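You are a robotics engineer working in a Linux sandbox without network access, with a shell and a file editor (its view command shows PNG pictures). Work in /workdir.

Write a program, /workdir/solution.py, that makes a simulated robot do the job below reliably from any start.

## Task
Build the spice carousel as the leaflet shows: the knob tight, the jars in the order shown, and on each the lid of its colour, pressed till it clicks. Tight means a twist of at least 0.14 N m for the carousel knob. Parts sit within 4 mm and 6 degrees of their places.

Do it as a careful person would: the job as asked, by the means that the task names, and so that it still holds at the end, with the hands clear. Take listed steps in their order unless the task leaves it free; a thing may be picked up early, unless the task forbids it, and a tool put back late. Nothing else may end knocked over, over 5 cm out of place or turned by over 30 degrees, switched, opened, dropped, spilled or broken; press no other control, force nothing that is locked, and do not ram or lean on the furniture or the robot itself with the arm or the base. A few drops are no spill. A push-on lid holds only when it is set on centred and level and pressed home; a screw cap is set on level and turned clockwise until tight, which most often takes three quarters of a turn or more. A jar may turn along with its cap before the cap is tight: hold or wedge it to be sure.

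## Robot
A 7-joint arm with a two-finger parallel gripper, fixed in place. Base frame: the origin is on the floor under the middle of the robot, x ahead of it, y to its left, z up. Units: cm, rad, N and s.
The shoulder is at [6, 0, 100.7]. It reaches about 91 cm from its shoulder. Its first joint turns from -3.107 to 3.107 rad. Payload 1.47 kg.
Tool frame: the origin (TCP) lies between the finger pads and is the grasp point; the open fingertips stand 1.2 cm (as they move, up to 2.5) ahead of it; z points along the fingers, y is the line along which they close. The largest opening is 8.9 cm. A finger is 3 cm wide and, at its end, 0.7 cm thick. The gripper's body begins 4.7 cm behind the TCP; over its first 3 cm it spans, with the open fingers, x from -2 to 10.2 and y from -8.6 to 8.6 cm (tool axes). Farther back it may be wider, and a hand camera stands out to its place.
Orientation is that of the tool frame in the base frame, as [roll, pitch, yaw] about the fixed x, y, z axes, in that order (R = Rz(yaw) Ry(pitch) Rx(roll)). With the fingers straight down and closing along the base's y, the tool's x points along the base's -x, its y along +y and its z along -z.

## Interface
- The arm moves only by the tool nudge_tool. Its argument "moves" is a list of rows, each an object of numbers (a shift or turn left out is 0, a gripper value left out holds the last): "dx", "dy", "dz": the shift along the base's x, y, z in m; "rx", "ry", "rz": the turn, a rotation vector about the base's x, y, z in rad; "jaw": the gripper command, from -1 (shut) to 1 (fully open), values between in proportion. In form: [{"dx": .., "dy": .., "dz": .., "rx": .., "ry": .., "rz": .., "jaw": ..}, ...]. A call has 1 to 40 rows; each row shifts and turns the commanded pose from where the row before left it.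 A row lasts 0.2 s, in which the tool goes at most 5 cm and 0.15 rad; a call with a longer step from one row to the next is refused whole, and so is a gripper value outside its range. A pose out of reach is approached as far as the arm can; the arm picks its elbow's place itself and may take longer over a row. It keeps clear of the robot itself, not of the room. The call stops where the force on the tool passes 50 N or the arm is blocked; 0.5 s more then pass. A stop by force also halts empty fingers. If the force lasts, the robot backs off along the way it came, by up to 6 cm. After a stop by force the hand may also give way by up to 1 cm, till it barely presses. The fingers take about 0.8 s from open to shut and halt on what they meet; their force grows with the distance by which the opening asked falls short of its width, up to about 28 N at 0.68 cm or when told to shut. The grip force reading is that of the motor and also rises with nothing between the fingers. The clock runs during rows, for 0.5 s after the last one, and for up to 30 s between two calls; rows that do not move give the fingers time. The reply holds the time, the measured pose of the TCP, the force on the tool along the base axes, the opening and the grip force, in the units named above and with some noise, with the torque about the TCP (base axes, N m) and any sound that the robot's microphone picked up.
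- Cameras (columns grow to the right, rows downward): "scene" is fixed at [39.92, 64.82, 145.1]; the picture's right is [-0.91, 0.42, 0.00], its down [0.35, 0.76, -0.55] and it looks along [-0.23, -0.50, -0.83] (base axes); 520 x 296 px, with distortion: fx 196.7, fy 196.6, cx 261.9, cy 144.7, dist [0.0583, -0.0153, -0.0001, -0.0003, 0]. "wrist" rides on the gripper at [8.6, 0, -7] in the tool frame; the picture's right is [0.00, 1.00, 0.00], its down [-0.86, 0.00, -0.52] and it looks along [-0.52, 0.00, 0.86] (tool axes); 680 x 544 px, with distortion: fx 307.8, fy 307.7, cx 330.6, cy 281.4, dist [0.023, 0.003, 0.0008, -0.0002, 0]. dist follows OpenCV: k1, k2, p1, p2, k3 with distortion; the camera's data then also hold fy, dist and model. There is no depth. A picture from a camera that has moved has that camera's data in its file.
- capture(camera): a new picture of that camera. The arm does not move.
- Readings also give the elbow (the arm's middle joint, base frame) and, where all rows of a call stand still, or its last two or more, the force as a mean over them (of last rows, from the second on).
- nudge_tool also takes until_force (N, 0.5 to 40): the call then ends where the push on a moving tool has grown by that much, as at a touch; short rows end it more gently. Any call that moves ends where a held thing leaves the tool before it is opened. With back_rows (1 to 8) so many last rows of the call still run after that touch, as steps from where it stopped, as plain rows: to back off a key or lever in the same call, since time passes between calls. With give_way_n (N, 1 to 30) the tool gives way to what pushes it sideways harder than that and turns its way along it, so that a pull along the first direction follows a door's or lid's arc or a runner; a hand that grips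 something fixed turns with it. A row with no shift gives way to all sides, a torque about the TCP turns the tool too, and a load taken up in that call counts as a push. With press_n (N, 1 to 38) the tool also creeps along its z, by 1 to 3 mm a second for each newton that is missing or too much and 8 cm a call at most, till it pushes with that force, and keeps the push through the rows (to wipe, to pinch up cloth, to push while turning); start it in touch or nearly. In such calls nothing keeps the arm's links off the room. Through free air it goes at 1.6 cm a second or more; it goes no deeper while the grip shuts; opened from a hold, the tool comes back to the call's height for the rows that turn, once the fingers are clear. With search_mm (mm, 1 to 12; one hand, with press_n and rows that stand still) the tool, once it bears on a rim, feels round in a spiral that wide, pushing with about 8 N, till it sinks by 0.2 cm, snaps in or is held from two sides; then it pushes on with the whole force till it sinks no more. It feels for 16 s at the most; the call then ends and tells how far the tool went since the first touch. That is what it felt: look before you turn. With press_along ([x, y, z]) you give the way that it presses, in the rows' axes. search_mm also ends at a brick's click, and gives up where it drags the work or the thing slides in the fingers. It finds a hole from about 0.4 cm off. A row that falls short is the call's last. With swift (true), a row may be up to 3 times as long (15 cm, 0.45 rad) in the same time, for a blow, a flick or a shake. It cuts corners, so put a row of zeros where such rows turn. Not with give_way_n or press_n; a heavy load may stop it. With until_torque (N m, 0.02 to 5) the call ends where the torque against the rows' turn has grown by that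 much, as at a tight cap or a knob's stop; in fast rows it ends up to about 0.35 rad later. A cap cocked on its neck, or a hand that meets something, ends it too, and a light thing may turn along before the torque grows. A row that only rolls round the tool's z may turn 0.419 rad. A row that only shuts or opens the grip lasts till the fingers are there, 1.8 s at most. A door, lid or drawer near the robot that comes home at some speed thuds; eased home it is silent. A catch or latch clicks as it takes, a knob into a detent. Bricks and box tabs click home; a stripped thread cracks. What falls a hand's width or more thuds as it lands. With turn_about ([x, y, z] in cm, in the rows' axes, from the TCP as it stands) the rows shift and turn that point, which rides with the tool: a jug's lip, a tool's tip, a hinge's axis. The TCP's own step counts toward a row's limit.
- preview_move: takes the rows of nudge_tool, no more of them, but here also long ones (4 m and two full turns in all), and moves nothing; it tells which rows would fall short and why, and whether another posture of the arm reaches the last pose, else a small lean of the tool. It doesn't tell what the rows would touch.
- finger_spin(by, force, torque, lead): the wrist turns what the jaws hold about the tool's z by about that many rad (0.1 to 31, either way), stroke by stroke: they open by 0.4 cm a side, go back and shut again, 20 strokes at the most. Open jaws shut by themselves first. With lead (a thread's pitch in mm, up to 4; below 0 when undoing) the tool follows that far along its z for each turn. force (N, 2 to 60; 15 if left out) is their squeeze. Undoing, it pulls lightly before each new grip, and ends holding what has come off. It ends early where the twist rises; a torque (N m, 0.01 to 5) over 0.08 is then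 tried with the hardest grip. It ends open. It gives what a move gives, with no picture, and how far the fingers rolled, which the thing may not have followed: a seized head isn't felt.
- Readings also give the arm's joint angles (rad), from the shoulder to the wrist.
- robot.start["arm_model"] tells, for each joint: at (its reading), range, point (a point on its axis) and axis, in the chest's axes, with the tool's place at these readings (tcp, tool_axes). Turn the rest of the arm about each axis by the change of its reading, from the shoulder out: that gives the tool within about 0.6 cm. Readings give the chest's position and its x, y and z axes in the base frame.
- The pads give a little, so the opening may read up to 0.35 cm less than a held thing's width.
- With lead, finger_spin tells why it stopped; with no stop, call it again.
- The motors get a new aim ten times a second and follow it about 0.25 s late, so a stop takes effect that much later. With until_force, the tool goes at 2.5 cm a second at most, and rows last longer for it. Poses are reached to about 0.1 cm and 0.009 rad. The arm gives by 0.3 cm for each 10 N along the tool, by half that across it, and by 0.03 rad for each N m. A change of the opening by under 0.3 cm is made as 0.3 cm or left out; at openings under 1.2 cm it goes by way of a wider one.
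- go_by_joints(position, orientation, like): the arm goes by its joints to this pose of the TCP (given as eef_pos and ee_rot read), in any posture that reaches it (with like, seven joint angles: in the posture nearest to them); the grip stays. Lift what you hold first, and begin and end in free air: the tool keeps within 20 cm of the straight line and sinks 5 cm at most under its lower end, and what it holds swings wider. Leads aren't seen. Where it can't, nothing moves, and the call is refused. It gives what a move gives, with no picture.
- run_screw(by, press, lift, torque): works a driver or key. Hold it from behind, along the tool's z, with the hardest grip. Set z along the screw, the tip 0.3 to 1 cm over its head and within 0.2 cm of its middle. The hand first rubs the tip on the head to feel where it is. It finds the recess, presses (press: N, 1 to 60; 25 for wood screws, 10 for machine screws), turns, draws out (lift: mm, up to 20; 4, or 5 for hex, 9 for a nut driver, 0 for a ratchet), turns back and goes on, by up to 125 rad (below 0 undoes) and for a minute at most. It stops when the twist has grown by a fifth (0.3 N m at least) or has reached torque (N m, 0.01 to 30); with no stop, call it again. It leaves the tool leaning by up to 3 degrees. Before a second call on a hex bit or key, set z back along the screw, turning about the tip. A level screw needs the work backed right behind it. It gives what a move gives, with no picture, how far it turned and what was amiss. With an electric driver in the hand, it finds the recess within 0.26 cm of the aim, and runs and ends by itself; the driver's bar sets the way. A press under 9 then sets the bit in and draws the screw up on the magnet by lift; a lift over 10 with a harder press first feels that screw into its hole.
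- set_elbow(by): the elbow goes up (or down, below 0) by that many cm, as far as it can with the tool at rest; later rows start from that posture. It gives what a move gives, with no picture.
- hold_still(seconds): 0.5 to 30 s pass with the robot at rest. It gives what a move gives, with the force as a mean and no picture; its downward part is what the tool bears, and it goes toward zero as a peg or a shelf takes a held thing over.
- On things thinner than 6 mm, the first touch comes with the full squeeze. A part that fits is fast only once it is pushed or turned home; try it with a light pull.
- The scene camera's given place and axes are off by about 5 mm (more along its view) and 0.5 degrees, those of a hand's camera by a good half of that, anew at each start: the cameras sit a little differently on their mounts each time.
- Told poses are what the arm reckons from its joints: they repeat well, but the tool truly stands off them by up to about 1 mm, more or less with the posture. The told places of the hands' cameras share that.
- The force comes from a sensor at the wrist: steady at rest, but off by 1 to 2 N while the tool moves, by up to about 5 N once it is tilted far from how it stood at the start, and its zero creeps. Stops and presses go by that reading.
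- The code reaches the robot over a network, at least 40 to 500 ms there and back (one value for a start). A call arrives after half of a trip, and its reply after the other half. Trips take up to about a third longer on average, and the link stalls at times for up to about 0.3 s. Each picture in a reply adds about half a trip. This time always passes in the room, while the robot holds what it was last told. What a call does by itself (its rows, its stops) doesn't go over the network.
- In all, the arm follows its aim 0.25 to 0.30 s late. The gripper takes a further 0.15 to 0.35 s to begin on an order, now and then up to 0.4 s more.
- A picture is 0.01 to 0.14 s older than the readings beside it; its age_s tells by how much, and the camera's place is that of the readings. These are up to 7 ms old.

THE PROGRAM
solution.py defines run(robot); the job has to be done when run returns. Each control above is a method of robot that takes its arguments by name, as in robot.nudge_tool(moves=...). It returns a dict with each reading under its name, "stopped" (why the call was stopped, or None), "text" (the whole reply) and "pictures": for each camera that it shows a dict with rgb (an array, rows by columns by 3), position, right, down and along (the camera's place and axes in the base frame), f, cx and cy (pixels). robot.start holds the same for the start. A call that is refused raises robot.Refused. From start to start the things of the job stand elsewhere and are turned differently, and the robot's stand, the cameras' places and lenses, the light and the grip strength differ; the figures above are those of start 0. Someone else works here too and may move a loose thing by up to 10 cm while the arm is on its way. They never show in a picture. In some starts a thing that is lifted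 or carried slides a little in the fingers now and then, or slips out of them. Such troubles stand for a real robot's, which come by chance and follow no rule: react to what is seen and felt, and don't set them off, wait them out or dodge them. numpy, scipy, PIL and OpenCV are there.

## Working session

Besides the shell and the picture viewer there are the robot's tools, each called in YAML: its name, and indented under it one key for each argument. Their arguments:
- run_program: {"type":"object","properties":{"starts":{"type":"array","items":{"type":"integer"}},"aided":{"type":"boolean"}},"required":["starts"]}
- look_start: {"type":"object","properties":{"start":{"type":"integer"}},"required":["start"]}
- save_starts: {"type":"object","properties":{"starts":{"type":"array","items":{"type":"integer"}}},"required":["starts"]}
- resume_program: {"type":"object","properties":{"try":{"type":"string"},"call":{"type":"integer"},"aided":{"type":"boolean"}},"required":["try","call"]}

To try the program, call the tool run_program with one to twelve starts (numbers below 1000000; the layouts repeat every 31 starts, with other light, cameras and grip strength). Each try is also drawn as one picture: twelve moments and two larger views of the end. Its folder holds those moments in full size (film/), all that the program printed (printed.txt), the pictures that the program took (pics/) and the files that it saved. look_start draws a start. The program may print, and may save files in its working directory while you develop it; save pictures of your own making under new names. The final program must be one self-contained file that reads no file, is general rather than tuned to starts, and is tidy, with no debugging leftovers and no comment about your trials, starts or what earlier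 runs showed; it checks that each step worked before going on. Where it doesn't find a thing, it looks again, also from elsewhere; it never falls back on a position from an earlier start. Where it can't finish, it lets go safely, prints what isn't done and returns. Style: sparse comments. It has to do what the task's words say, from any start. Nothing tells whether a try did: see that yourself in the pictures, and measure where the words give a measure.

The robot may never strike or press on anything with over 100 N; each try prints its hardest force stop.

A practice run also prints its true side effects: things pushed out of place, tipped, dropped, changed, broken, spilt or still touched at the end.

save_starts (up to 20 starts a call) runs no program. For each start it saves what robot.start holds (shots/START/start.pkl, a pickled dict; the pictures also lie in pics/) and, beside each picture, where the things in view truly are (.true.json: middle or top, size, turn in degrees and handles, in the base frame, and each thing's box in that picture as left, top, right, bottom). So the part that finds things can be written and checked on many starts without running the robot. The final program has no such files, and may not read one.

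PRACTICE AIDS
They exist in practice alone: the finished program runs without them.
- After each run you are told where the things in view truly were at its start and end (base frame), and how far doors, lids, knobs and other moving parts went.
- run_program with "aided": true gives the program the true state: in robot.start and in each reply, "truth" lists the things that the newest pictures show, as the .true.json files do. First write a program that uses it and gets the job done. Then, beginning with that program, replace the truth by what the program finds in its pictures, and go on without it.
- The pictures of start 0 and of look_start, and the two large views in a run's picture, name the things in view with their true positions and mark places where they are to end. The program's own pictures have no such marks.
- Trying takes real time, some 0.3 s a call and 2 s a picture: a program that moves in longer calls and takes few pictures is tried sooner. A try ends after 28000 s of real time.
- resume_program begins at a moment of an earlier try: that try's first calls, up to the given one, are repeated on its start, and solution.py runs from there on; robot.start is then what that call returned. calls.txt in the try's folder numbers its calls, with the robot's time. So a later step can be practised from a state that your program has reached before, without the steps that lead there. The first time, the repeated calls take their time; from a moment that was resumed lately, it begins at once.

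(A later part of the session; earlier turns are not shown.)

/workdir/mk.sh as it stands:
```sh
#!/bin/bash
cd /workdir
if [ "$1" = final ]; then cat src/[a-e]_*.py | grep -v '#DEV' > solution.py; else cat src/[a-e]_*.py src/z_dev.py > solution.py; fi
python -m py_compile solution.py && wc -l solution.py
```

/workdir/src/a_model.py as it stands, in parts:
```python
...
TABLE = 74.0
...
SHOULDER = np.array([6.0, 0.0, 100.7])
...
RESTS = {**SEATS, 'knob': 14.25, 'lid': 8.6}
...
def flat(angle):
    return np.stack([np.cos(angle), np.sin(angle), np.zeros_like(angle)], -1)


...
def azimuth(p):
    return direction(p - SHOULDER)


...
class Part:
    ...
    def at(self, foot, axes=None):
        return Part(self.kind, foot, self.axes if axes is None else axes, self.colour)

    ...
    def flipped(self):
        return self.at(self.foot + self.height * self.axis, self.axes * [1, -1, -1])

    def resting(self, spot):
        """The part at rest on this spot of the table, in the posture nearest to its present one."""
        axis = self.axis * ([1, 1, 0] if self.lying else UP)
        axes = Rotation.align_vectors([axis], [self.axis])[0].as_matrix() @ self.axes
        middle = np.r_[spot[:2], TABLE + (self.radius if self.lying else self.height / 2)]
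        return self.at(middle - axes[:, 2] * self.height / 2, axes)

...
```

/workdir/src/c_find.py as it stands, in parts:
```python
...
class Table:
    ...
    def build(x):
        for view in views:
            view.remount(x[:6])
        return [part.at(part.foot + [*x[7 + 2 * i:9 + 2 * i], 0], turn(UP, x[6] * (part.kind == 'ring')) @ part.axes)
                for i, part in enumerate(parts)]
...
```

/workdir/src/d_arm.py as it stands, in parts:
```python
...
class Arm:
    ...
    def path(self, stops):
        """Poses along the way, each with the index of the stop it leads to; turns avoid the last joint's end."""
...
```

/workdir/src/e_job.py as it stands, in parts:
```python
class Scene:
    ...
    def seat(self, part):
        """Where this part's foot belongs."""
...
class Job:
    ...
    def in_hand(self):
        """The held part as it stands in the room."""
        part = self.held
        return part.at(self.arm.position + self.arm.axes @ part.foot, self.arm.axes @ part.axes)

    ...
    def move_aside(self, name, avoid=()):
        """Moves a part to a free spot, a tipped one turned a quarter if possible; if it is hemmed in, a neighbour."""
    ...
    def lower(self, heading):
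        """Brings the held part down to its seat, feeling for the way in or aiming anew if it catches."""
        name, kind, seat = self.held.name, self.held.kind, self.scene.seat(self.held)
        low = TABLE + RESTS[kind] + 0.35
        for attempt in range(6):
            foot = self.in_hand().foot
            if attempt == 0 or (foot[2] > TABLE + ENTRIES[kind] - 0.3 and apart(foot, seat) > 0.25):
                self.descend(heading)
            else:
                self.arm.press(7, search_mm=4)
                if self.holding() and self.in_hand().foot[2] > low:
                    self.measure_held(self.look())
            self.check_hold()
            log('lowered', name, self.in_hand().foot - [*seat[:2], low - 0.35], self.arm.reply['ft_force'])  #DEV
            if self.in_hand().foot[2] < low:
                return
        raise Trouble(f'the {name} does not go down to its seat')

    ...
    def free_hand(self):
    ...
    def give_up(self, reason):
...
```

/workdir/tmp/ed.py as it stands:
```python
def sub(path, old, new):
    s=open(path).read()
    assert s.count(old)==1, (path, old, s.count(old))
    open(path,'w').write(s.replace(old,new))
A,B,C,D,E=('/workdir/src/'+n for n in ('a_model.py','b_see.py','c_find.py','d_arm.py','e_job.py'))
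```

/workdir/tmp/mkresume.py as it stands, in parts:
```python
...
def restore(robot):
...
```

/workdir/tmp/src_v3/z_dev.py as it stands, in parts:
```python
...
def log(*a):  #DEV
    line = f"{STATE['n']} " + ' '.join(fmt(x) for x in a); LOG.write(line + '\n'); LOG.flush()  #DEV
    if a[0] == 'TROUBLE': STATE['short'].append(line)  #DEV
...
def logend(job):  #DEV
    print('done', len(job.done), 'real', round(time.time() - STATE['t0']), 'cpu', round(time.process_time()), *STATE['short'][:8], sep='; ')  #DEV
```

```bash
cd /workdir && python - <<'EOF'
import sys; sys.path.insert(0,'tmp')
from ed import *
sub(E, """        low = TABLE + RESTS[kind] + 0.35
        for attempt in range(6):
            foot = self.in_hand().foot
""", """        for attempt in range(10):
            low = TABLE + RESTS[kind] + 0.35 + 0.1 * attempt * (kind not in ('knob', 'lid'))
            foot = self.in_hand().foot
""")
sub(E, "[*seat[:2], low - 0.35]", "[*seat[:2], TABLE + RESTS[kind]]")
EOF
cat > tmp/b_tip2.py <<'EOF'
def run(robot):
    job=restore(robot); sc=job.scene; sc.table.slack=0.0; job.home=np.r_[(SHOULDER + 40 * flat(azimuth(sc.table.origin)))[:2], TABLE + 40]
    sc.confirm=lambda view,name: sc.loose[name]
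    sc.neighbours_stayed=lambda *a: True
    job.measure_held=lambda v: None
    for name,n in TIPS:
        try:
            sc.loose[name]=sc.loose[name].flipped()
            for i in range(n):
                job.move_aside(name)
        except Trouble as t:
            log('TROUBLE setup',t); job.free_hand()
        log('expected',name,sc.loose[name].middle,-sc.loose[name].axis)
        p=sc.loose[name]; sc.loose[name]=p.at(p.foot,np.eye(3)).resting(p.middle)
    del sc.confirm, sc.neighbours_stayed, job.measure_held
    log('SETUP DONE')
    try:
        job.build()
    except Trouble as trouble:
        job.give_up(trouble)
    logend(job)
TIPS=(('yellow lid',2),('orange lid',2),('red lid',2),('green lid',1))
EOF
grep 'seated.*jar' runs/028_start105/log.txt | tail -1; grep -n capture runs/028_start105/calls.txt | awk -F'[: ]' '$2>160 && $2<180{printf $2" "}'
```

```text
162 seated yellow jar [0.06 0.08] 0.58 89 colour 0.03
163 165 167 172 179 
```

```bash
cd /workdir && ./mk.sh; python tmp/mkresume.py 028_start105 164 tmp/b_tip2.py
```

```text
1782 solution.py
```

resume_program:
  try: "028_start105"
  call: 163

```text
start 105: the program crashed; ended at 617 s after 40 calls; force stops 0; side effects: sp lid orange is still touched; picture: runs/029_start105/film.png
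truly, at the start (base frame, cm): carousel base middle [37.0, 46.6, 81.3], turned -135.0 degrees; bamboo turntable middle [23.3, 66.9, 76.0], turned -144.0 degrees; bamboo jar ring middle [58.1, 36.9, 75.5], turned -44.0 degrees; steel sleeve middle [29.4, 36.5, 76.3], turned 43.0 degrees; red spice jar middle [12.1, 44.5, 77.5], turned 87.0 degrees; yellow spice jar middle [16.6, 39.0, 77.5], turned -32.0 degrees; green spice jar middle [5.7, 59.6, 77.5], turned -34.0 degrees; orange spice jar middle [8.9, 51.3, 77.5], turned -34.0 degrees; blue spice jar middle [24.9, 32.0, 77.5], turned -101.0 degrees; black spice jar middle [18.3, 49.5, 77.5], turned -46.0 degrees; carousel knob middle [24.6, 44.2, 75.6], turned 132.0 degrees; red jar lid middle [42.3, 23.8, 74.8], turned 4.0 degrees; yellow jar lid middle [47.3, 16.9, 74.8], turned -4.0 degrees; green jar lid middle [40.8, 33.9, 74.8], turned -110.0 degrees; orange jar lid middle [30.5, 27.0, 74.8], turned -140.0 degrees; blue jar lid middle [44.4, 10.3, 74.8], turned 51.0 degrees
truly, at the end (base frame, cm): bamboo jar ring middle [37.0, 46.6, 81.3], turned -35.0 degrees; steel sleeve middle [37.1, 46.6, 85.1], turned 43.0 degrees; red spice jar middle [41.8, 43.2, 80.1], turned 80.0 degrees; yellow spice jar middle [42.4, 49.1, 80.1], turned -32.0 degrees; blue spice jar middle [31.7, 44.2, 80.1], turned -102.0 degrees; black spice jar middle [36.4, 40.8, 80.1], turned -46.0 degrees; carousel knob middle [37.0, 46.6, 89.1], turned 67.0 degrees; red jar lid middle [42.3, 23.8, 74.8], turned 4.0 degrees; green jar lid middle [40.8, 33.9, 74.8], turned -110.0 degrees; orange jar lid middle [16.6, 56.4, 95.2], turned 105.0 degrees; carousel leaflet middle [56.2, 72.0, 87.3], turned -43.0 degrees
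Traceback (most recent call last):
  File "solution.py", line 1809, in run
    job.move_aside(name)
    ~~~~~~~~~~~~~~^^^^^^
  File "solution.py", line 1475, in move_aside
    return self.set_down(*plan)
           ~~~~~~~~~~~~~^^^^^^^
  File "solution.py", line 1453, in set_down
    raise Trouble('the place for setting down is taken')
<run_path>.Trouble: the place for setting down is taken

During handling of the above exception, another exception occurred:

Traceback (most recent call last):
  File "solution.py", line 1811, in run
    log('TROUBLE setup',t); job.free_hand()
                            ~~~~~~~~~~~~~^^
  File "solution.py", line 1700, in free_hand
    raise Trouble(f'there is no room to set the {self.held.name} down')
<run_path>.Trouble: there is no room to set the orange lid down
```

```bash
cd /workdir && cut -c1-170 runs/029_start105/log.txt | sed 's/ q \[[^]]*\]//' | tail -22; grep -v '^[0-9]*   \.' runs/029_start105/log.txt | head -14 | cut -c1-140; python - <<'EOF'
import cv2,glob,numpy as np
a=sorted(glob.glob('runs/029_start105/pics/*_wrist.png'))[-4:]
im=[cv2.imread(f) for f in a]
cv2.imwrite('tmp/m.png',cv2.resize(np.vstack([np.hstack(im[:2]),np.hstack(im[2:])]),None,fx=0.7,fy=0.7))
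EOF
```

```text
23   . 568.00 [52.04 30.91 85.72] e [-0.04  0.14 -0.01] F [ 1.5  1.2 -0.3] w 4.16 
24   . 572.70 [52.03 30.83 76.77] e [-0.05  0.06  0.54] F [1.4 0.9 0.4] w 4.16 {'stopped': 'stopped in row 3: the force on t
24 set down yellow lid [-0.05  0.06  0.04] stopped in row 3: the force on the tool changed by as much as was asked; the commanded pose now lies on the row's line, as far 
25   . 574.00 [52.03 30.83 76.76] e [ 0.    0.   -0.01] F [ 1.5  1.  -0.1] w 5.80 
26   . 576.00 [52.01 30.88 95.18] e [-0.02  0.05  0.06] F [1.4 1.1 0. ] w 5.80 
26 expected yellow lid [52.19 29.91 74.85] [-0.  0. -1.]
26 aside [16.1  55.33 74.  ] -1.04 -1.13 0.22
26 move aside orange lid [-0. -0. -1.] 0.53 1.40
27   . 583.70 [30.81 26.34 95.15] e [-0.06  0.01  0.03] F [-0.5 -0.1  0.1] w 5.80 
29   . 590.50 [30.85 26.28 80.5 ] e [-0.02 -0.05  0.  ] F [-0.4 -0.1  0.2] w 5.80 
31   . 592.90 [30.91 26.31 76.95] e [ 0.04 -0.02 -0.05] F [-0.5 -0.2  0.1] w 5.80 
32   . 594.80 [30.9  26.29 76.95] e [ 0.03 -0.04 -0.05] F [-0.5 -0.3  0.3] w 4.20 
32 grip orange lid 4.20 0.53
33   . 595.60 [30.84 26.32 78.45] e [-0.03 -0.01 -0.05] F [-0.7 -0.4  0. ] w 4.20 
34   . 604.40 [19.73 52.11 96.12] e [ 1.6  -3.76  0.02] F [ 0.1  0.1 -0.1] w 4.20 
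35   . 606.80 [17.95 55.96 96.04] e [-0.18  0.09 -0.06] F [-0.3  0.5 -0.5] w 4.20 
37   . 608.60 [17.95 56.02 85.66] e [-0.18  0.15 -0.09] F [-0.1  0.2 -0.3] w 4.20 
38   . 613.20 [18.53 56.82 78.19] e [0.4  0.95 1.94] F [-0.1  0.5 -0.1] w 4.20 {'the forearm leant on something': '', 'harde
39   . 614.30 [18.61 56.96 78.1 ] e [0.48 1.09 1.85] F [-0.3  0.4 -0.4] w 4.20 {'stopped': 'stopped in row 1: the arm was bl
39 set down orange lid [0.48 1.09 1.35] stopped in row 1: the arm was blocked (forearm on something outside); the commanded pose is now the measured one
39 TROUBLE setup the place for setting down is taken
40   . 616.70 [18.64 56.83 96.04] e [ 0.03 -0.13 -0.06] F [-0.1  0.5 -0.2] w 4.20 {'the forearm leant on something': '', 'ha
0 aside [52.19 29.91 74.  ] -1.04 1.13 0.36
0 move aside yellow lid [-0. -0. -1.] 0.53 -2.74
6 grip yellow lid 4.16 0.53
11 set down yellow lid [ 0.07  0.02 -0.09] stopped in row 3: the force on the tool changed by as much as was asked; the commanded pose now l
13 aside [52.19 29.91 74.  ] -0.96 1.13 0.25
13 move aside yellow lid [ 0.13 -0.99 -0.  ] 0.61 1.13
19 grip yellow lid 4.16 0.61
24 set down yellow lid [-0.05  0.06  0.04] stopped in row 3: the force on the tool changed by as much as was asked; the commanded pose now l
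26 expected yellow lid [52.19 29.91 74.85] [-0.  0. -1.]
26 aside [16.1  55.33 74.  ] -1.04 -1.13 0.22
26 move aside orange lid [-0. -0. -1.] 0.53 1.40
32 grip orange lid 4.20 0.53
39 set down orange lid [0.48 1.09 1.35] stopped in row 1: the arm was blocked (forearm on something outside); the commanded pose is now the 
39 TROUBLE setup the place for setting down is taken
```

View /workdir/tmp/m.png

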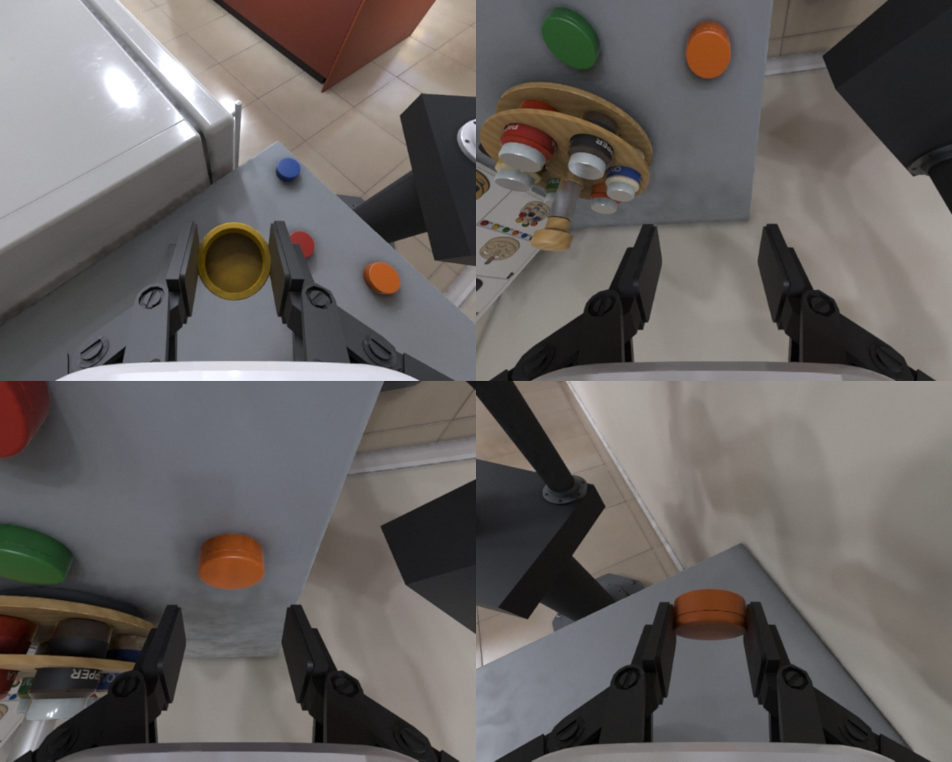

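```bash
cd /workdir; wc -l src/*.py; cat src/a_model.py src/d_arm.py
```

```text
  244 src/a_model.py
  194 src/b_see.py
  291 src/c_find.py
  259 src/d_arm.py
  763 src/e_job.py
   31 src/z_dev.py
 1782 total
"""Builds the spice carousel that the leaflet shows. Lengths are in cm, angles in rad."""
import contextlib
import functools

import cv2
import numpy as np
from scipy.optimize import linear_sum_assignment
from scipy.spatial.transform import Rotation

TABLE = 74.0
UP = np.array([0.0, 0.0, 1.0])
SHOULDER = np.array([6.0, 0.0, 100.7])
UPPER_ARM, FOREARM, WRIST_OFFSET, HAND_LENGTH = 29.77, 35.12, 7.6, 24.68
OPEN = 8.89
MAX_STRETCH, MAX_ROLL, MAX_BASE_DISTANCE, MAX_HUB_DISTANCE = 64.3, 2.7, 68.6, 83.0
HEADINGS = np.arange(48) * np.pi / 24
TILTS = np.arange(-14, 11) * 0.05
# Tilts from which a quarter turn of the hand leads to another tilt that clears the table.
TIPPING = (-1.12, -1.04, -0.96, 0.45, 0.53, 0.61)
# Views of the table: the camera's heading from straight outward, the hand's tilt and its height.
SURVEYS = (
    ((-0.5, 0.0, 45), (-1.57, -0.15, 38), (np.pi, -0.25, 42), (1.57, -0.15, 38)),
    ((0.6, 0.0, 40), (2.4, -0.1, 32), (-2.4, -0.1, 32), (-0.9, 0.05, 34)),
)

# Every part is a body of revolution: (radius, height) corners from its foot up.
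PROFILES = {
    'base': [(6.9, 0), (7.0, 0.2), (7.0, 1.5), (6.75, 1.8), (0.5, 1.8), (0.5, 13.5), (0.38, 13.5), (0.38, 14.7)],
    'turntable': [(9.1, 0), (9.1, 0.8), (1.4, 0.8), (1.4, 4.0)],
    'ring': [(9.1, 0), (9.1, 0.6), (1.3, 0.6), (1.3, 3.0)],
    'sleeve': [(1.2, 0), (1.2, 4.6)],
    'knob': [(1.05, 0), (1.05, 1.1), (1.8, 1.7), (1.8, 2.85), (1.55, 3.2)],
    'jar': [(1.95, 0), (2.1, 0.2), (2.1, 5.3), (1.7, 5.8), (1.66, 7.0)],
    'lid': [(2.1, 0), (2.1, 1.55), (2.0, 1.7)],
}
# Circles that show even where they are no part of the outline.
CREASES = {
    'turntable': [(0.57, 4.0), (1.4, 4.0)],
    'ring': [(0.57, 3.0), (1.3, 3.0)],
    'sleeve': [(0.57, 4.6), (1.2, 4.6)],
    'knob': [(0.4, 0), (1.05, 0)],
    'jar': [(1.66, 7.0), (1.7, 5.8), (2.1, 1.55)],
}
# The circles by which a part is first picked out from above.
TOPS = {
    'base': [(6.92, 1.6)],
    'turntable': [(9.1, 0.6)],
    'ring': [(9.1, 0.5)],
    'sleeve': [(0.57, 4.6), (1.2, 4.6)],
    'knob': [(1.8, 2.3)],
    'jar': [(1.66, 7.0)],
    'lid': [(2.08, 1.5)],
}
LARGE = ('base', 'turntable', 'ring')
HOLE_RADIUS, HOLE_CIRCLE = 2.25, 5.9
# Height of each part's foot in the finished carousel.
SEATS = {'base': 0.0, 'turntable': 1.8, 'ring': 5.8, 'sleeve': 8.8, 'knob': 13.5, 'jar': 2.6, 'lid': 8.4}
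# Height of the foot at which a part first meets its seat's rim, and at which it rests before being fastened.
ENTRIES = {'turntable': 14.7, 'ring': 14.7, 'sleeve': 14.7, 'knob': 14.7, 'jar': 6.4, 'lid': 9.6}
RESTS = {**SEATS, 'knob': 14.25, 'lid': 8.6}
# Radius at the grip, least height of the fingertips over the foot, and handiest tilt.
GRIPS = {
    'turntable': (1.4, 1.15, -0.55), 'ring': (1.3, 0.9, -0.45), 'sleeve': (1.2, 2.0, 0.0),
    'knob': (1.8, 1.4, 0.0), 'jar': (1.7, 5.85, 0.0), 'lid': (2.1, 0.3, 0.0),
}
# How much wider than a part the fingers open on the table and in the carousel.
WIDE, NARROW = 1.6, 0.7
# The most that the safety margins round the hand shrink by where no grip is found otherwise.
MAX_SLACK = 1.6
ATTEMPTS = 8
KNOB_TORQUE, KNOB_LEAD, KNOB_LEAST_TURN = 0.2, 1.25, 25
COLOURS = ('red', 'orange', 'yellow', 'green', 'blue', 'black')
SHADES = {
    'red': (1.3, 0.45, 0.43), 'orange': (1.7, 0.85, 0.4), 'yellow': (1.5, 1.17, 0.33), 'green': (0.5, 0.9, 0.5),
    'blue': (0.5, 0.72, 1.3), 'black': (0.4, 0.4, 0.4), 'bamboo': (1.5, 1.15, 0.72), 'steel': (1.0, 1.0, 1.0),
}
# Where a part's colour is read: radii and heights.
SWATCHES = {
    'base': ([3, 5], [1.8]), 'turntable': ([5.9], [0.8]), 'ring': ([2.8, 8.6], [0.6]), 'sleeve': ([0.2], [4.6]),
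    'knob': ([0.5, 1.1], [3.2]), 'jar': ([2.1], [1.9, 2.4, 4.1, 4.6]), 'lid': ([0.6, 1.3], [1.7]),
}
SHEET_WIDTH, SHEET_HEIGHT, SHEET_LEAN = 42.0, 29.7, 0.455


class Trouble(Exception):
    """A step went wrong in a way that a fresh look and another attempt may mend."""


def turn(axis, angle):
    return Rotation.from_rotvec(np.multiply.outer(angle, np.asarray(axis, float))).as_matrix()


def flat(angle):
    return np.stack([np.cos(angle), np.sin(angle), np.zeros_like(angle)], -1)


def wrap(angle):
    return (angle + np.pi) % (2 * np.pi) - np.pi


def norm(v):
    return np.linalg.norm(v, axis=-1)


def apart(a, b):
    return norm((a - b)[..., :2])


def direction(v):
    return np.arctan2(v[..., 1], v[..., 0])


def azimuth(p):
    return direction(p - SHOULDER)


def steps(half, step):
    count = int(round(half / step))
    return np.arange(-count, count + 1) * step


def grid(*axes):
    return np.stack(np.meshgrid(*axes, indexing='ij'), -1).reshape(-1, len(axes))


class Part:
    def __init__(self, kind, foot, axes=None, colour=None):
        self.kind, self.colour = kind, colour
        self.foot = np.array(foot, float)
        self.axes = np.eye(3) if axes is None else axes
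        self.profile = np.array(PROFILES[kind], float)
        self.radius, self.height = self.profile.max(0)
        self.name = f'{colour} {kind}' if colour else kind
        self.axis = self.axes[:, 2]
        self.middle = self.foot + self.axis * self.height / 2
        self.upright, self.lying = bool(self.axis[2] > 0.7), bool(abs(self.axis[2]) <= 0.7)
        self.extent = np.hypot(self.radius, self.lying * self.height / 2)
        self.shade = colour or {'base': 'black', 'sleeve': 'steel' if self.lying else 'black'}.get(kind, 'bamboo')

    def at(self, foot, axes=None):
        return Part(self.kind, foot, self.axes if axes is None else axes, self.colour)

    def moved(self, x, y, spin):
        """The part shifted level and turned about the vertical through its middle."""
        spin = turn(UP, spin)
        return self.at(self.middle + [x, y, 0] + spin @ (self.foot - self.middle), spin @ self.axes)

    def flipped(self):
        return self.at(self.foot + self.height * self.axis, self.axes * [1, -1, -1])

    def resting(self, spot):
        """The part at rest on this spot of the table, in the posture nearest to its present one."""
        axis = self.axis * ([1, 1, 0] if self.lying else UP)
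        axes = Rotation.align_vectors([axis], [self.axis])[0].as_matrix() @ self.axes
        middle = np.r_[spot[:2], TABLE + (self.radius if self.lying else self.height / 2)]
        return self.at(middle - axes[:, 2] * self.height / 2, axes)

    def like(self, other):
        return norm(self.middle - other.middle) < 1 and self.axis @ other.axis > 0.9

    def local(self, points):
        return (points - self.foot) @ self.axes

    def holes(self):
        return self.foot + HOLE_CIRCLE * flat(np.arange(6) * np.pi / 3) @ self.axes.T

    def drums(self):
        """The part as a stack of cylinders (radius, bottom, top)."""
        return [(min(a[0], b[0]), a[1], b[1]) for a, b in zip(self.profile, self.profile[1:]) if b[1] > a[1]]

    def columns(self):
        """Upright cylinders (place, radius, top) that stand in for the part as an obstacle."""
        if self.upright:
            return [(self.foot, radius, self.foot[2] + top) for radius, _, top in self.drums()]
        reach = max(self.height / 2 - self.radius / 2, 0)
        top = self.middle[2] + (self.radius if self.lying else self.height / 2)
        return [(self.middle + share * reach * self.axis, self.radius, top) for share in (-1, 0, 1)]

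    def hides(self, points, eye):
        start = self.local(points)
        ray = self.local(eye) - start
        rise = np.where(np.abs(ray[:, 2]) < 1e-6, 1e-6, ray[:, 2])
        nearest = -(start[:, :2] * ray[:, :2]).sum(1) / np.maximum((ray[:, :2] ** 2).sum(1), 1e-9)
        hidden = np.zeros(len(points), bool)
        for radius, bottom, top in self.drums():
            ends = np.sort([(bottom + 0.03 - start[:, 2]) / rise, (top - 0.03 - start[:, 2]) / rise], 0).clip(0, 1)
            closest = start + ray * nearest.clip(*ends)[:, None]
            hidden |= (ends[1] > ends[0]) & (norm(closest[:, :2]) < radius - 0.04)
        return hidden

    def outline(self, eye):
        """Points and directions, in the part's own frame, of the edges that face the eye."""
        eye = self.local(eye)
        chain = np.vstack([[0, 0], self.profile, [0, self.height]])
        runs = np.diff(chain, axis=0)
        normals = np.c_[runs[:, 1], -runs[:, 0]]
        points, directions = [], []

        def circle(radius, height, centre=0, between=None):
            angles = np.linspace(0, 2 * np.pi, int(24 + 12 * radius), endpoint=False)
            if between is not None:
                sight = np.c_[flat(angles) @ eye - radius, np.full(len(angles), eye[2] - height)]
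                angles = angles[(sight @ between[0] > 0) != (sight @ between[1] > 0)]
            points.append(centre + radius * flat(angles) + height * UP)
            directions.append(flat(angles + np.pi / 2))

        creases = CREASES.get(self.kind, [])
        for radius, height in creases:
            circle(radius, height)
        if self.kind == 'ring':
            for angle in np.arange(6) * np.pi / 3:
                circle(HOLE_RADIUS, self.profile[1, 1], HOLE_CIRCLE * flat(angle))
        for i, (radius, height) in enumerate(self.profile):
            if (radius, height) not in creases and runs[i + 1] @ normals[i] < 0:
                circle(radius, height, between=normals[i:i + 2])
            run, normal = runs[i + 1], normals[i + 1]
            if run[1] < 0.3:
                continue
            cosine = (radius - normal[1] / normal[0] * (eye[2] - height)) / max(norm(eye[:2]), 1e-6)
            if abs(cosine) < 0.9:
                for side in (-1, 1):
                    outward = flat(np.arctan2(eye[1], eye[0]) + side * np.arccos(cosine))
                    line = run[0] * outward + run[1] * UP
                    shares = np.linspace(0.15, 0.85, min(int(1 + 2 * norm(line)), 10))
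                    points.append(radius * outward + height * UP + shares[:, None] * line)
                    directions.append(np.tile(line / norm(line), (len(shares), 1)))
        return np.vstack(points), np.vstack(directions)


def fingertip(width):
    """How far the fingertips stand ahead of the TCP at this opening."""
    return np.sqrt(5.5 ** 2 - (3.547 - (OPEN - width) / 2) ** 2) - 3.004


def hand_boxes(width):
    """Fingers and gripper body as (x, y, z) ranges in the tool frame."""
    tip, half = fingertip(width), width / 2
    finger = [((half, half + 0.8), (tip - 1.7, tip)),
              ((half, half + 1.35), (tip - 4.4, tip - 1.7)),
              ((0.6 * half, half + 2.5), (tip - 5.4, tip - 4.4)),
              ((0.4 * half, half + 3.5), (tip - 6.1, tip - 5.4)),
              ((0, min(half + 4.6, 8.6)), (-8.0, tip - 6.1))]
    boxes = [((-1.5, 1.5), (side * y[0], side * y[1]), z) for side in (-1, 1) for y, z in finger]
    return boxes + [((-2.1, 2.1), (-5.2, 5.2), (-8.3, -4.7))]


def attitude(heading, tilt):
    """Tool axes with the camera looking toward the heading; a tilt below 0 raises the camera's side."""
    return turn(UP, heading) @ turn((0, -1, 0), tilt) @ np.diag([-1.0, 1.0, -1.0])


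def stretch(position, axes):
    """Distance from the shoulder to the wrist joint at this tool pose."""
    along = axes[..., 2]
    offset = SHOULDER - (position - HAND_LENGTH * along)
    depth = (offset * along).sum(-1)
    return np.hypot(depth, np.sqrt(np.maximum((offset ** 2).sum(-1) - depth ** 2, 0)) - WRIST_OFFSET)


def bearing(position, heading, tilt):
    return azimuth(position - HAND_LENGTH * np.sin(tilt)[..., None] * flat(heading))


def roll(position, heading, tilt):
    """About what the last joint reads at this pose."""
    return wrap(bearing(position, heading, tilt) - heading - np.pi)


def forearm(position, axes):
    """Two points inside the forearm, and how far the hand is bent away from its line (0 is singular)."""
    along = axes[..., 2]
    end = position - HAND_LENGTH * along
    way = azimuth(end)
    side = flat(way + np.pi / 2)
    offset = np.cross(along, side)
    wrist = end - WRIST_OFFSET * offset / norm(offset)[..., None]
    span = norm(wrist - SHOULDER)
    opening = np.arccos(np.clip((span ** 2 + FOREARM ** 2 - UPPER_ARM ** 2) / (2 * FOREARM * span), -1, 1))
    pitch = (np.arcsin((wrist[..., 2] - SHOULDER[2]) / span) - opening - 0.22)[..., None]
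    line = np.cos(pitch) * flat(way) + np.sin(pitch) * UP
    bend = (along * np.cross(side, line)).sum(-1) + np.abs((along * side).sum(-1))
    return np.stack([wrist, wrist - 9 * line], -2), bend


def within_reach(position, heading, tilt):
    axes = attitude(heading, tilt)
    inner = apart(position - HAND_LENGTH * axes[..., 2], SHOULDER)
    rolled = np.abs(roll(position, heading, tilt)) + 0.5 * max(abs(tilt) - 0.3, 0)
    return (stretch(position, axes) < MAX_STRETCH) & (inner > 19) & (rolled < MAX_ROLL)


def leaned(position, axes):
    """These tool axes, leaned outward no more than is needed to reach the position."""
    options = turn(flat(azimuth(position) - np.pi / 2), np.arange(0, 0.9, 0.01)) @ axes
    return options[np.maximum(stretch(position, options), MAX_STRETCH).argmin()]


class Arm:
    """Moves the tool between poses given as position, heading and tilt."""

    def __init__(self, robot):
        self.robot, self.heard = robot, ''
        self.take(robot.start)
        self.resync()
        self.read_attitude()

    def take(self, reply):
        self.reply, self.width, self.joints = reply, reply['width'], reply['joint angles']
        self.position = np.array(reply['eef_pos'], float)
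        self.axes = Rotation.from_euler('xyz', reply['ee_rot']).as_matrix()
        self.heard += str(reply.get('heard') or '')
        self.stopped = reply.get('stopped')
        self.short = any('reach' in key for key in reply)
        logreply(self)  #DEV

    def call(self, control, **arguments):
        try:
            self.take(control(**arguments))
        except self.robot.Refused as refusal:
            self.resync()
            raise Trouble(f'a call was refused: {refusal}') from refusal

    def resync(self):
        self.aim = self.position, self.axes

    def read_attitude(self):
        self.heading = np.arctan2(-self.axes[0, 1], self.axes[1, 1])
        self.tilt = np.arctan2(-self.axes[2, 0], -self.axes[2, 2])

    def send(self, rows, **options):
        for first in range(0, len(rows), 40):
            self.call(self.robot.nudge_tool, moves=rows[first:first + 40], **options)
            if self.stopped or self.short:
                return

    def path(self, stops):
        """Poses along the way, each with the index of the stop it leads to; turns avoid the last joint's end."""
        position, heading, tilt = self.aim[0], self.heading, self.tilt
        rolled = self.joints[6]
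        for index, (goal, new_heading, new_tilt) in enumerate(stops):
            turning = wrap(new_heading - heading)
            rolled += wrap(bearing(goal, new_heading, new_tilt) - bearing(position, heading, tilt)) - turning
            laps = np.round((rolled - roll(goal, new_heading, new_tilt)) / (2 * np.pi))
            if abs(turning) > 0.2 or apart(goal, position) > 3:
                turning, rolled = turning + 2 * np.pi * laps, rolled - 2 * np.pi * laps
            count = int(max(norm(goal - position) / 3.5, np.hypot(turning, new_tilt - tilt) / 0.12) + 0.999)
            for share in np.linspace(0, 1, max(count, index == 0) + 1)[1:]:
                point = position + share * (goal - position)
                yield index, point, leaned(point, attitude(heading + share * turning, tilt + share * (new_tilt - tilt)))
            position, heading, tilt = goal, new_heading, new_tilt

    def miss(self, position, axes):
        return norm(self.position - position), Rotation.from_matrix(self.axes @ axes.T).magnitude()

    def follow(self, stops, opening=None, **options):
        """Goes through these poses; tells whether it got to the last one without being stopped."""
        for _ in range(3):
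            rows, poses = [], list(self.path(stops))
            for _, position, axes in poses:
                step = np.r_[(position - self.aim[0]) / 100, Rotation.from_matrix(axes @ self.aim[1].T).as_rotvec()]
                count = int(max(norm(step[:3]) / 0.048, norm(step[3:]) / 0.145)) + 1
                rows += [dict(zip(('dx', 'dy', 'dz', 'rx', 'ry', 'rz'), (step / count).tolist()))] * count
                self.aim = position, axes
            if opening is not None:
                rows[0] = dict(rows[0], jaw=2 * min(opening / OPEN, 1) - 1)
            self.send(rows, **options)
            _, self.heading, self.tilt = stops[-1]
            distance, angle = self.miss(*self.aim)
            if not (self.stopped or self.short) and distance < 0.35 and angle < 0.025:
                return True
            self.resync()
            if angle > 0.1:
                self.read_attitude()
            if self.stopped:
                return False
            stops = stops[min(poses, key=lambda pose: np.dot(self.miss(*pose[1:]), (1, 20)))[0]:]
            self.raise_elbow()
        raise Trouble('the arm does not reach its goal')

    def move(self, position, **options):
        return self.follow([(position, self.heading, self.tilt)], **options)

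    def set_opening(self, width):
        self.send([{'jaw': 2 * min(width / OPEN, 1) - 1}])

    def press(self, force, rows=3, **options):
        self.send([{}] * rows, press_n=force, press_along=[0, 0, -1], **options)
        self.resync()

    def spin(self, **options):
        """Turns what is between the fingers; tells how far they rolled and whether the twist stopped them."""
        self.call(self.robot.finger_spin, **options)
        self.resync()
        self.read_attitude()
        return abs(float(self.reply.get('fingers rolled', 0))), 'twist' in (self.stopped or '')

    def untwist(self):
        """Brings an arm that has turned over at the shoulder back to its usual posture; needs free air."""
        like = [azimuth(self.position), 0.1, 0, 1.6, 0, 1.5, roll(self.position, self.heading, self.tilt)]
        self.call(self.robot.go_by_joints, position=self.reply['eef_pos'], orientation=self.reply['ee_rot'],
                  like=[float(angle) for angle in like])
        self.resync()

    def raise_elbow(self):
        """Brings an elbow that has swung aside back above the line from the shoulder to the wrist."""
        wrist = forearm(self.position, self.axes)[0][0]
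        aside = (np.array(self.reply['elbow']) - SHOULDER) @ flat(azimuth(wrist) + np.pi / 2)
        if abs(aside) > 7:
            log('elbow', aside, self.reply['elbow'])  #DEV
            self.call(self.robot.set_elbow, by=40)
            log('elbow after', self.reply['elbow'], self.reply['text'][:150])  #DEV
            self.resync()


def grip_width(part):
    return 2 * (GRIPS[part.kind][0] if part.upright else part.radius)


def turns_up(part, tilt):
    """Whether the part, gripped with this tilt, is to be set down a quarter turn on."""
    return not part.upright and tilt in TIPPING


def grip_position(part, heading, tilt):
    """Where the TCP stands to grip the part."""
    axes, tip = attitude(heading, tilt), fingertip(grip_width(part))
    if turns_up(part, tilt):
        order = 1 if part.lying else -1
        room = np.array([part.radius, part.height / 2])[::order] - 0.2 - 1.5 * np.abs([np.sin(tilt), np.cos(tilt)])
        down, ahead = np.minimum(room, (1.2, 0.9)[::order]) * [1, np.sign(tilt)]
        return part.middle - down * UP + ahead * flat(heading) - axes @ [0, 0, tip]
    low = part.foot + GRIPS[part.kind][1] * UP
    if not part.upright:
        low = part.middle - min(part.middle[2] - TABLE - 0.3, 1.2) * UP
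    along = np.clip(1.4 * tilt, -0.8, 0.8)
    return low + (1.5 - abs(along)) * abs(np.sin(tilt)) * UP - axes @ [along, 0, tip]


def in_tool(part, position, axes):
    """The part in the frame of a tool that grips it from this pose."""
    return part.at((part.foot - position) @ axes * [1, 0, 1], axes.T @ part.axes)


def tilt_at_rest(part, tilt):
    return tilt - np.sign(tilt) * np.pi / 2 * turns_up(part, tilt)


def rest_pose(held, spot, heading, tilt):
    """The position at which the hand sets the held part down on this spot, and the part as it then rests."""
    axes = attitude(heading, tilt)
    rest = held.at(spot, axes @ held.axes).resting(spot)
    return rest.middle - axes @ held.middle, rest


def skin(boxes, spacing):
    points = []
    for box in boxes:
        cloud = grid(*[np.linspace(low, high, int(abs(high - low) / spacing) + 2) for low, high in box])
        points.append(cloud[((cloud == cloud.min(0)) | (cloud == cloud.max(0))).any(1)])
    return np.vstack(points)


@functools.cache
def hand_clouds(width):
    """Points on the fingers, and on the rest of the hand with its plug, camera and wrist, in the tool frame."""
    boxes = hand_boxes(width)
    fingers = [box for box in boxes if box[2][1] > fingertip(width) - 2]
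    fittings = [((-5.1, -2), (-2, 2), (-12.5, -8.2)), ((7.3, 10.1), (-1.7, 1.7), (-9.7, -6.5)),
                ((3.5, 7.5), (-1, 1), (-12.5, -10))]
    around = flat(np.linspace(0, 2 * np.pi, 16, endpoint=False))
    wrist = [around * radii - depth * UP for depth, radii in (
        (10, [2.7, 5, 0]), (12.5, [3.2, 4.6, 0]), (15, 3.9), (17.5, 5), (20, 6), (23, 6.2), (26, 6.2), (29, 6.2),
        (32, 6.2))]
    return skin(fingers, 0.9), np.vstack([skin([box for box in boxes if box not in fingers] + fittings, 1.3), *wrist])


def clearance(points, table, parts):
    """The least distance of each cloud of points from the room and from the parts, taken as solid down to the table."""
    least = table.clearance(points).min(-1)
    for part in parts:
        for place, radius, top in part.columns():
            low = (points[..., 2] < top + 7).any(0)
            gaps = np.maximum(apart(points[:, low], place) - radius, points[:, low, 2] - top)
            least = np.minimum(least, gaps.min(-1, initial=np.inf))
    return least


def hand_costs(positions, headings, tilt, lift, opening, table, parts):
    """How cramped each of these poses is, with a lift above it to be within reach; inf where it cannot be."""
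    costs = np.full(len(headings), np.inf)
    good = within_reach(positions + lift * UP, headings, tilt)
    if good.any():
        positions, headings, axes = positions[good], headings[good], attitude(headings[good], tilt)
        fingers, body = (positions[:, None] + cloud @ np.swapaxes(axes, 1, 2) for cloud in hand_clouds(opening))
        bones, bend = forearm(positions, axes)
        close = [part for part in parts if apart(part.middle, positions[0]) < part.extent + 20 + 25 * abs(tilt)]
        near, far = (clearance(cloud, table, close) + table.slack for cloud in (fingers, body))
        free = (near > 0) & (far > 0.3) & (body[..., 2].min(1) > TABLE + 0.6) & (clearance(bones, table, parts) > 6)
        if abs(tilt) > 0.8:
            free &= (bend > 0.2) & (np.abs(direction(np.einsum('ni,nij->nj', bones[:, 0] - bones[:, 1], axes))) < 2.6)
        cost = np.exp(-near / 0.35) + np.exp((0.4 - far) / 0.5) + 0.01 * roll(positions, headings, tilt) ** 2
        costs[good] = np.where(free & (bend > -0.2), cost + 0.3 * np.exp(-bend / 0.15), np.inf)
    return costs
```

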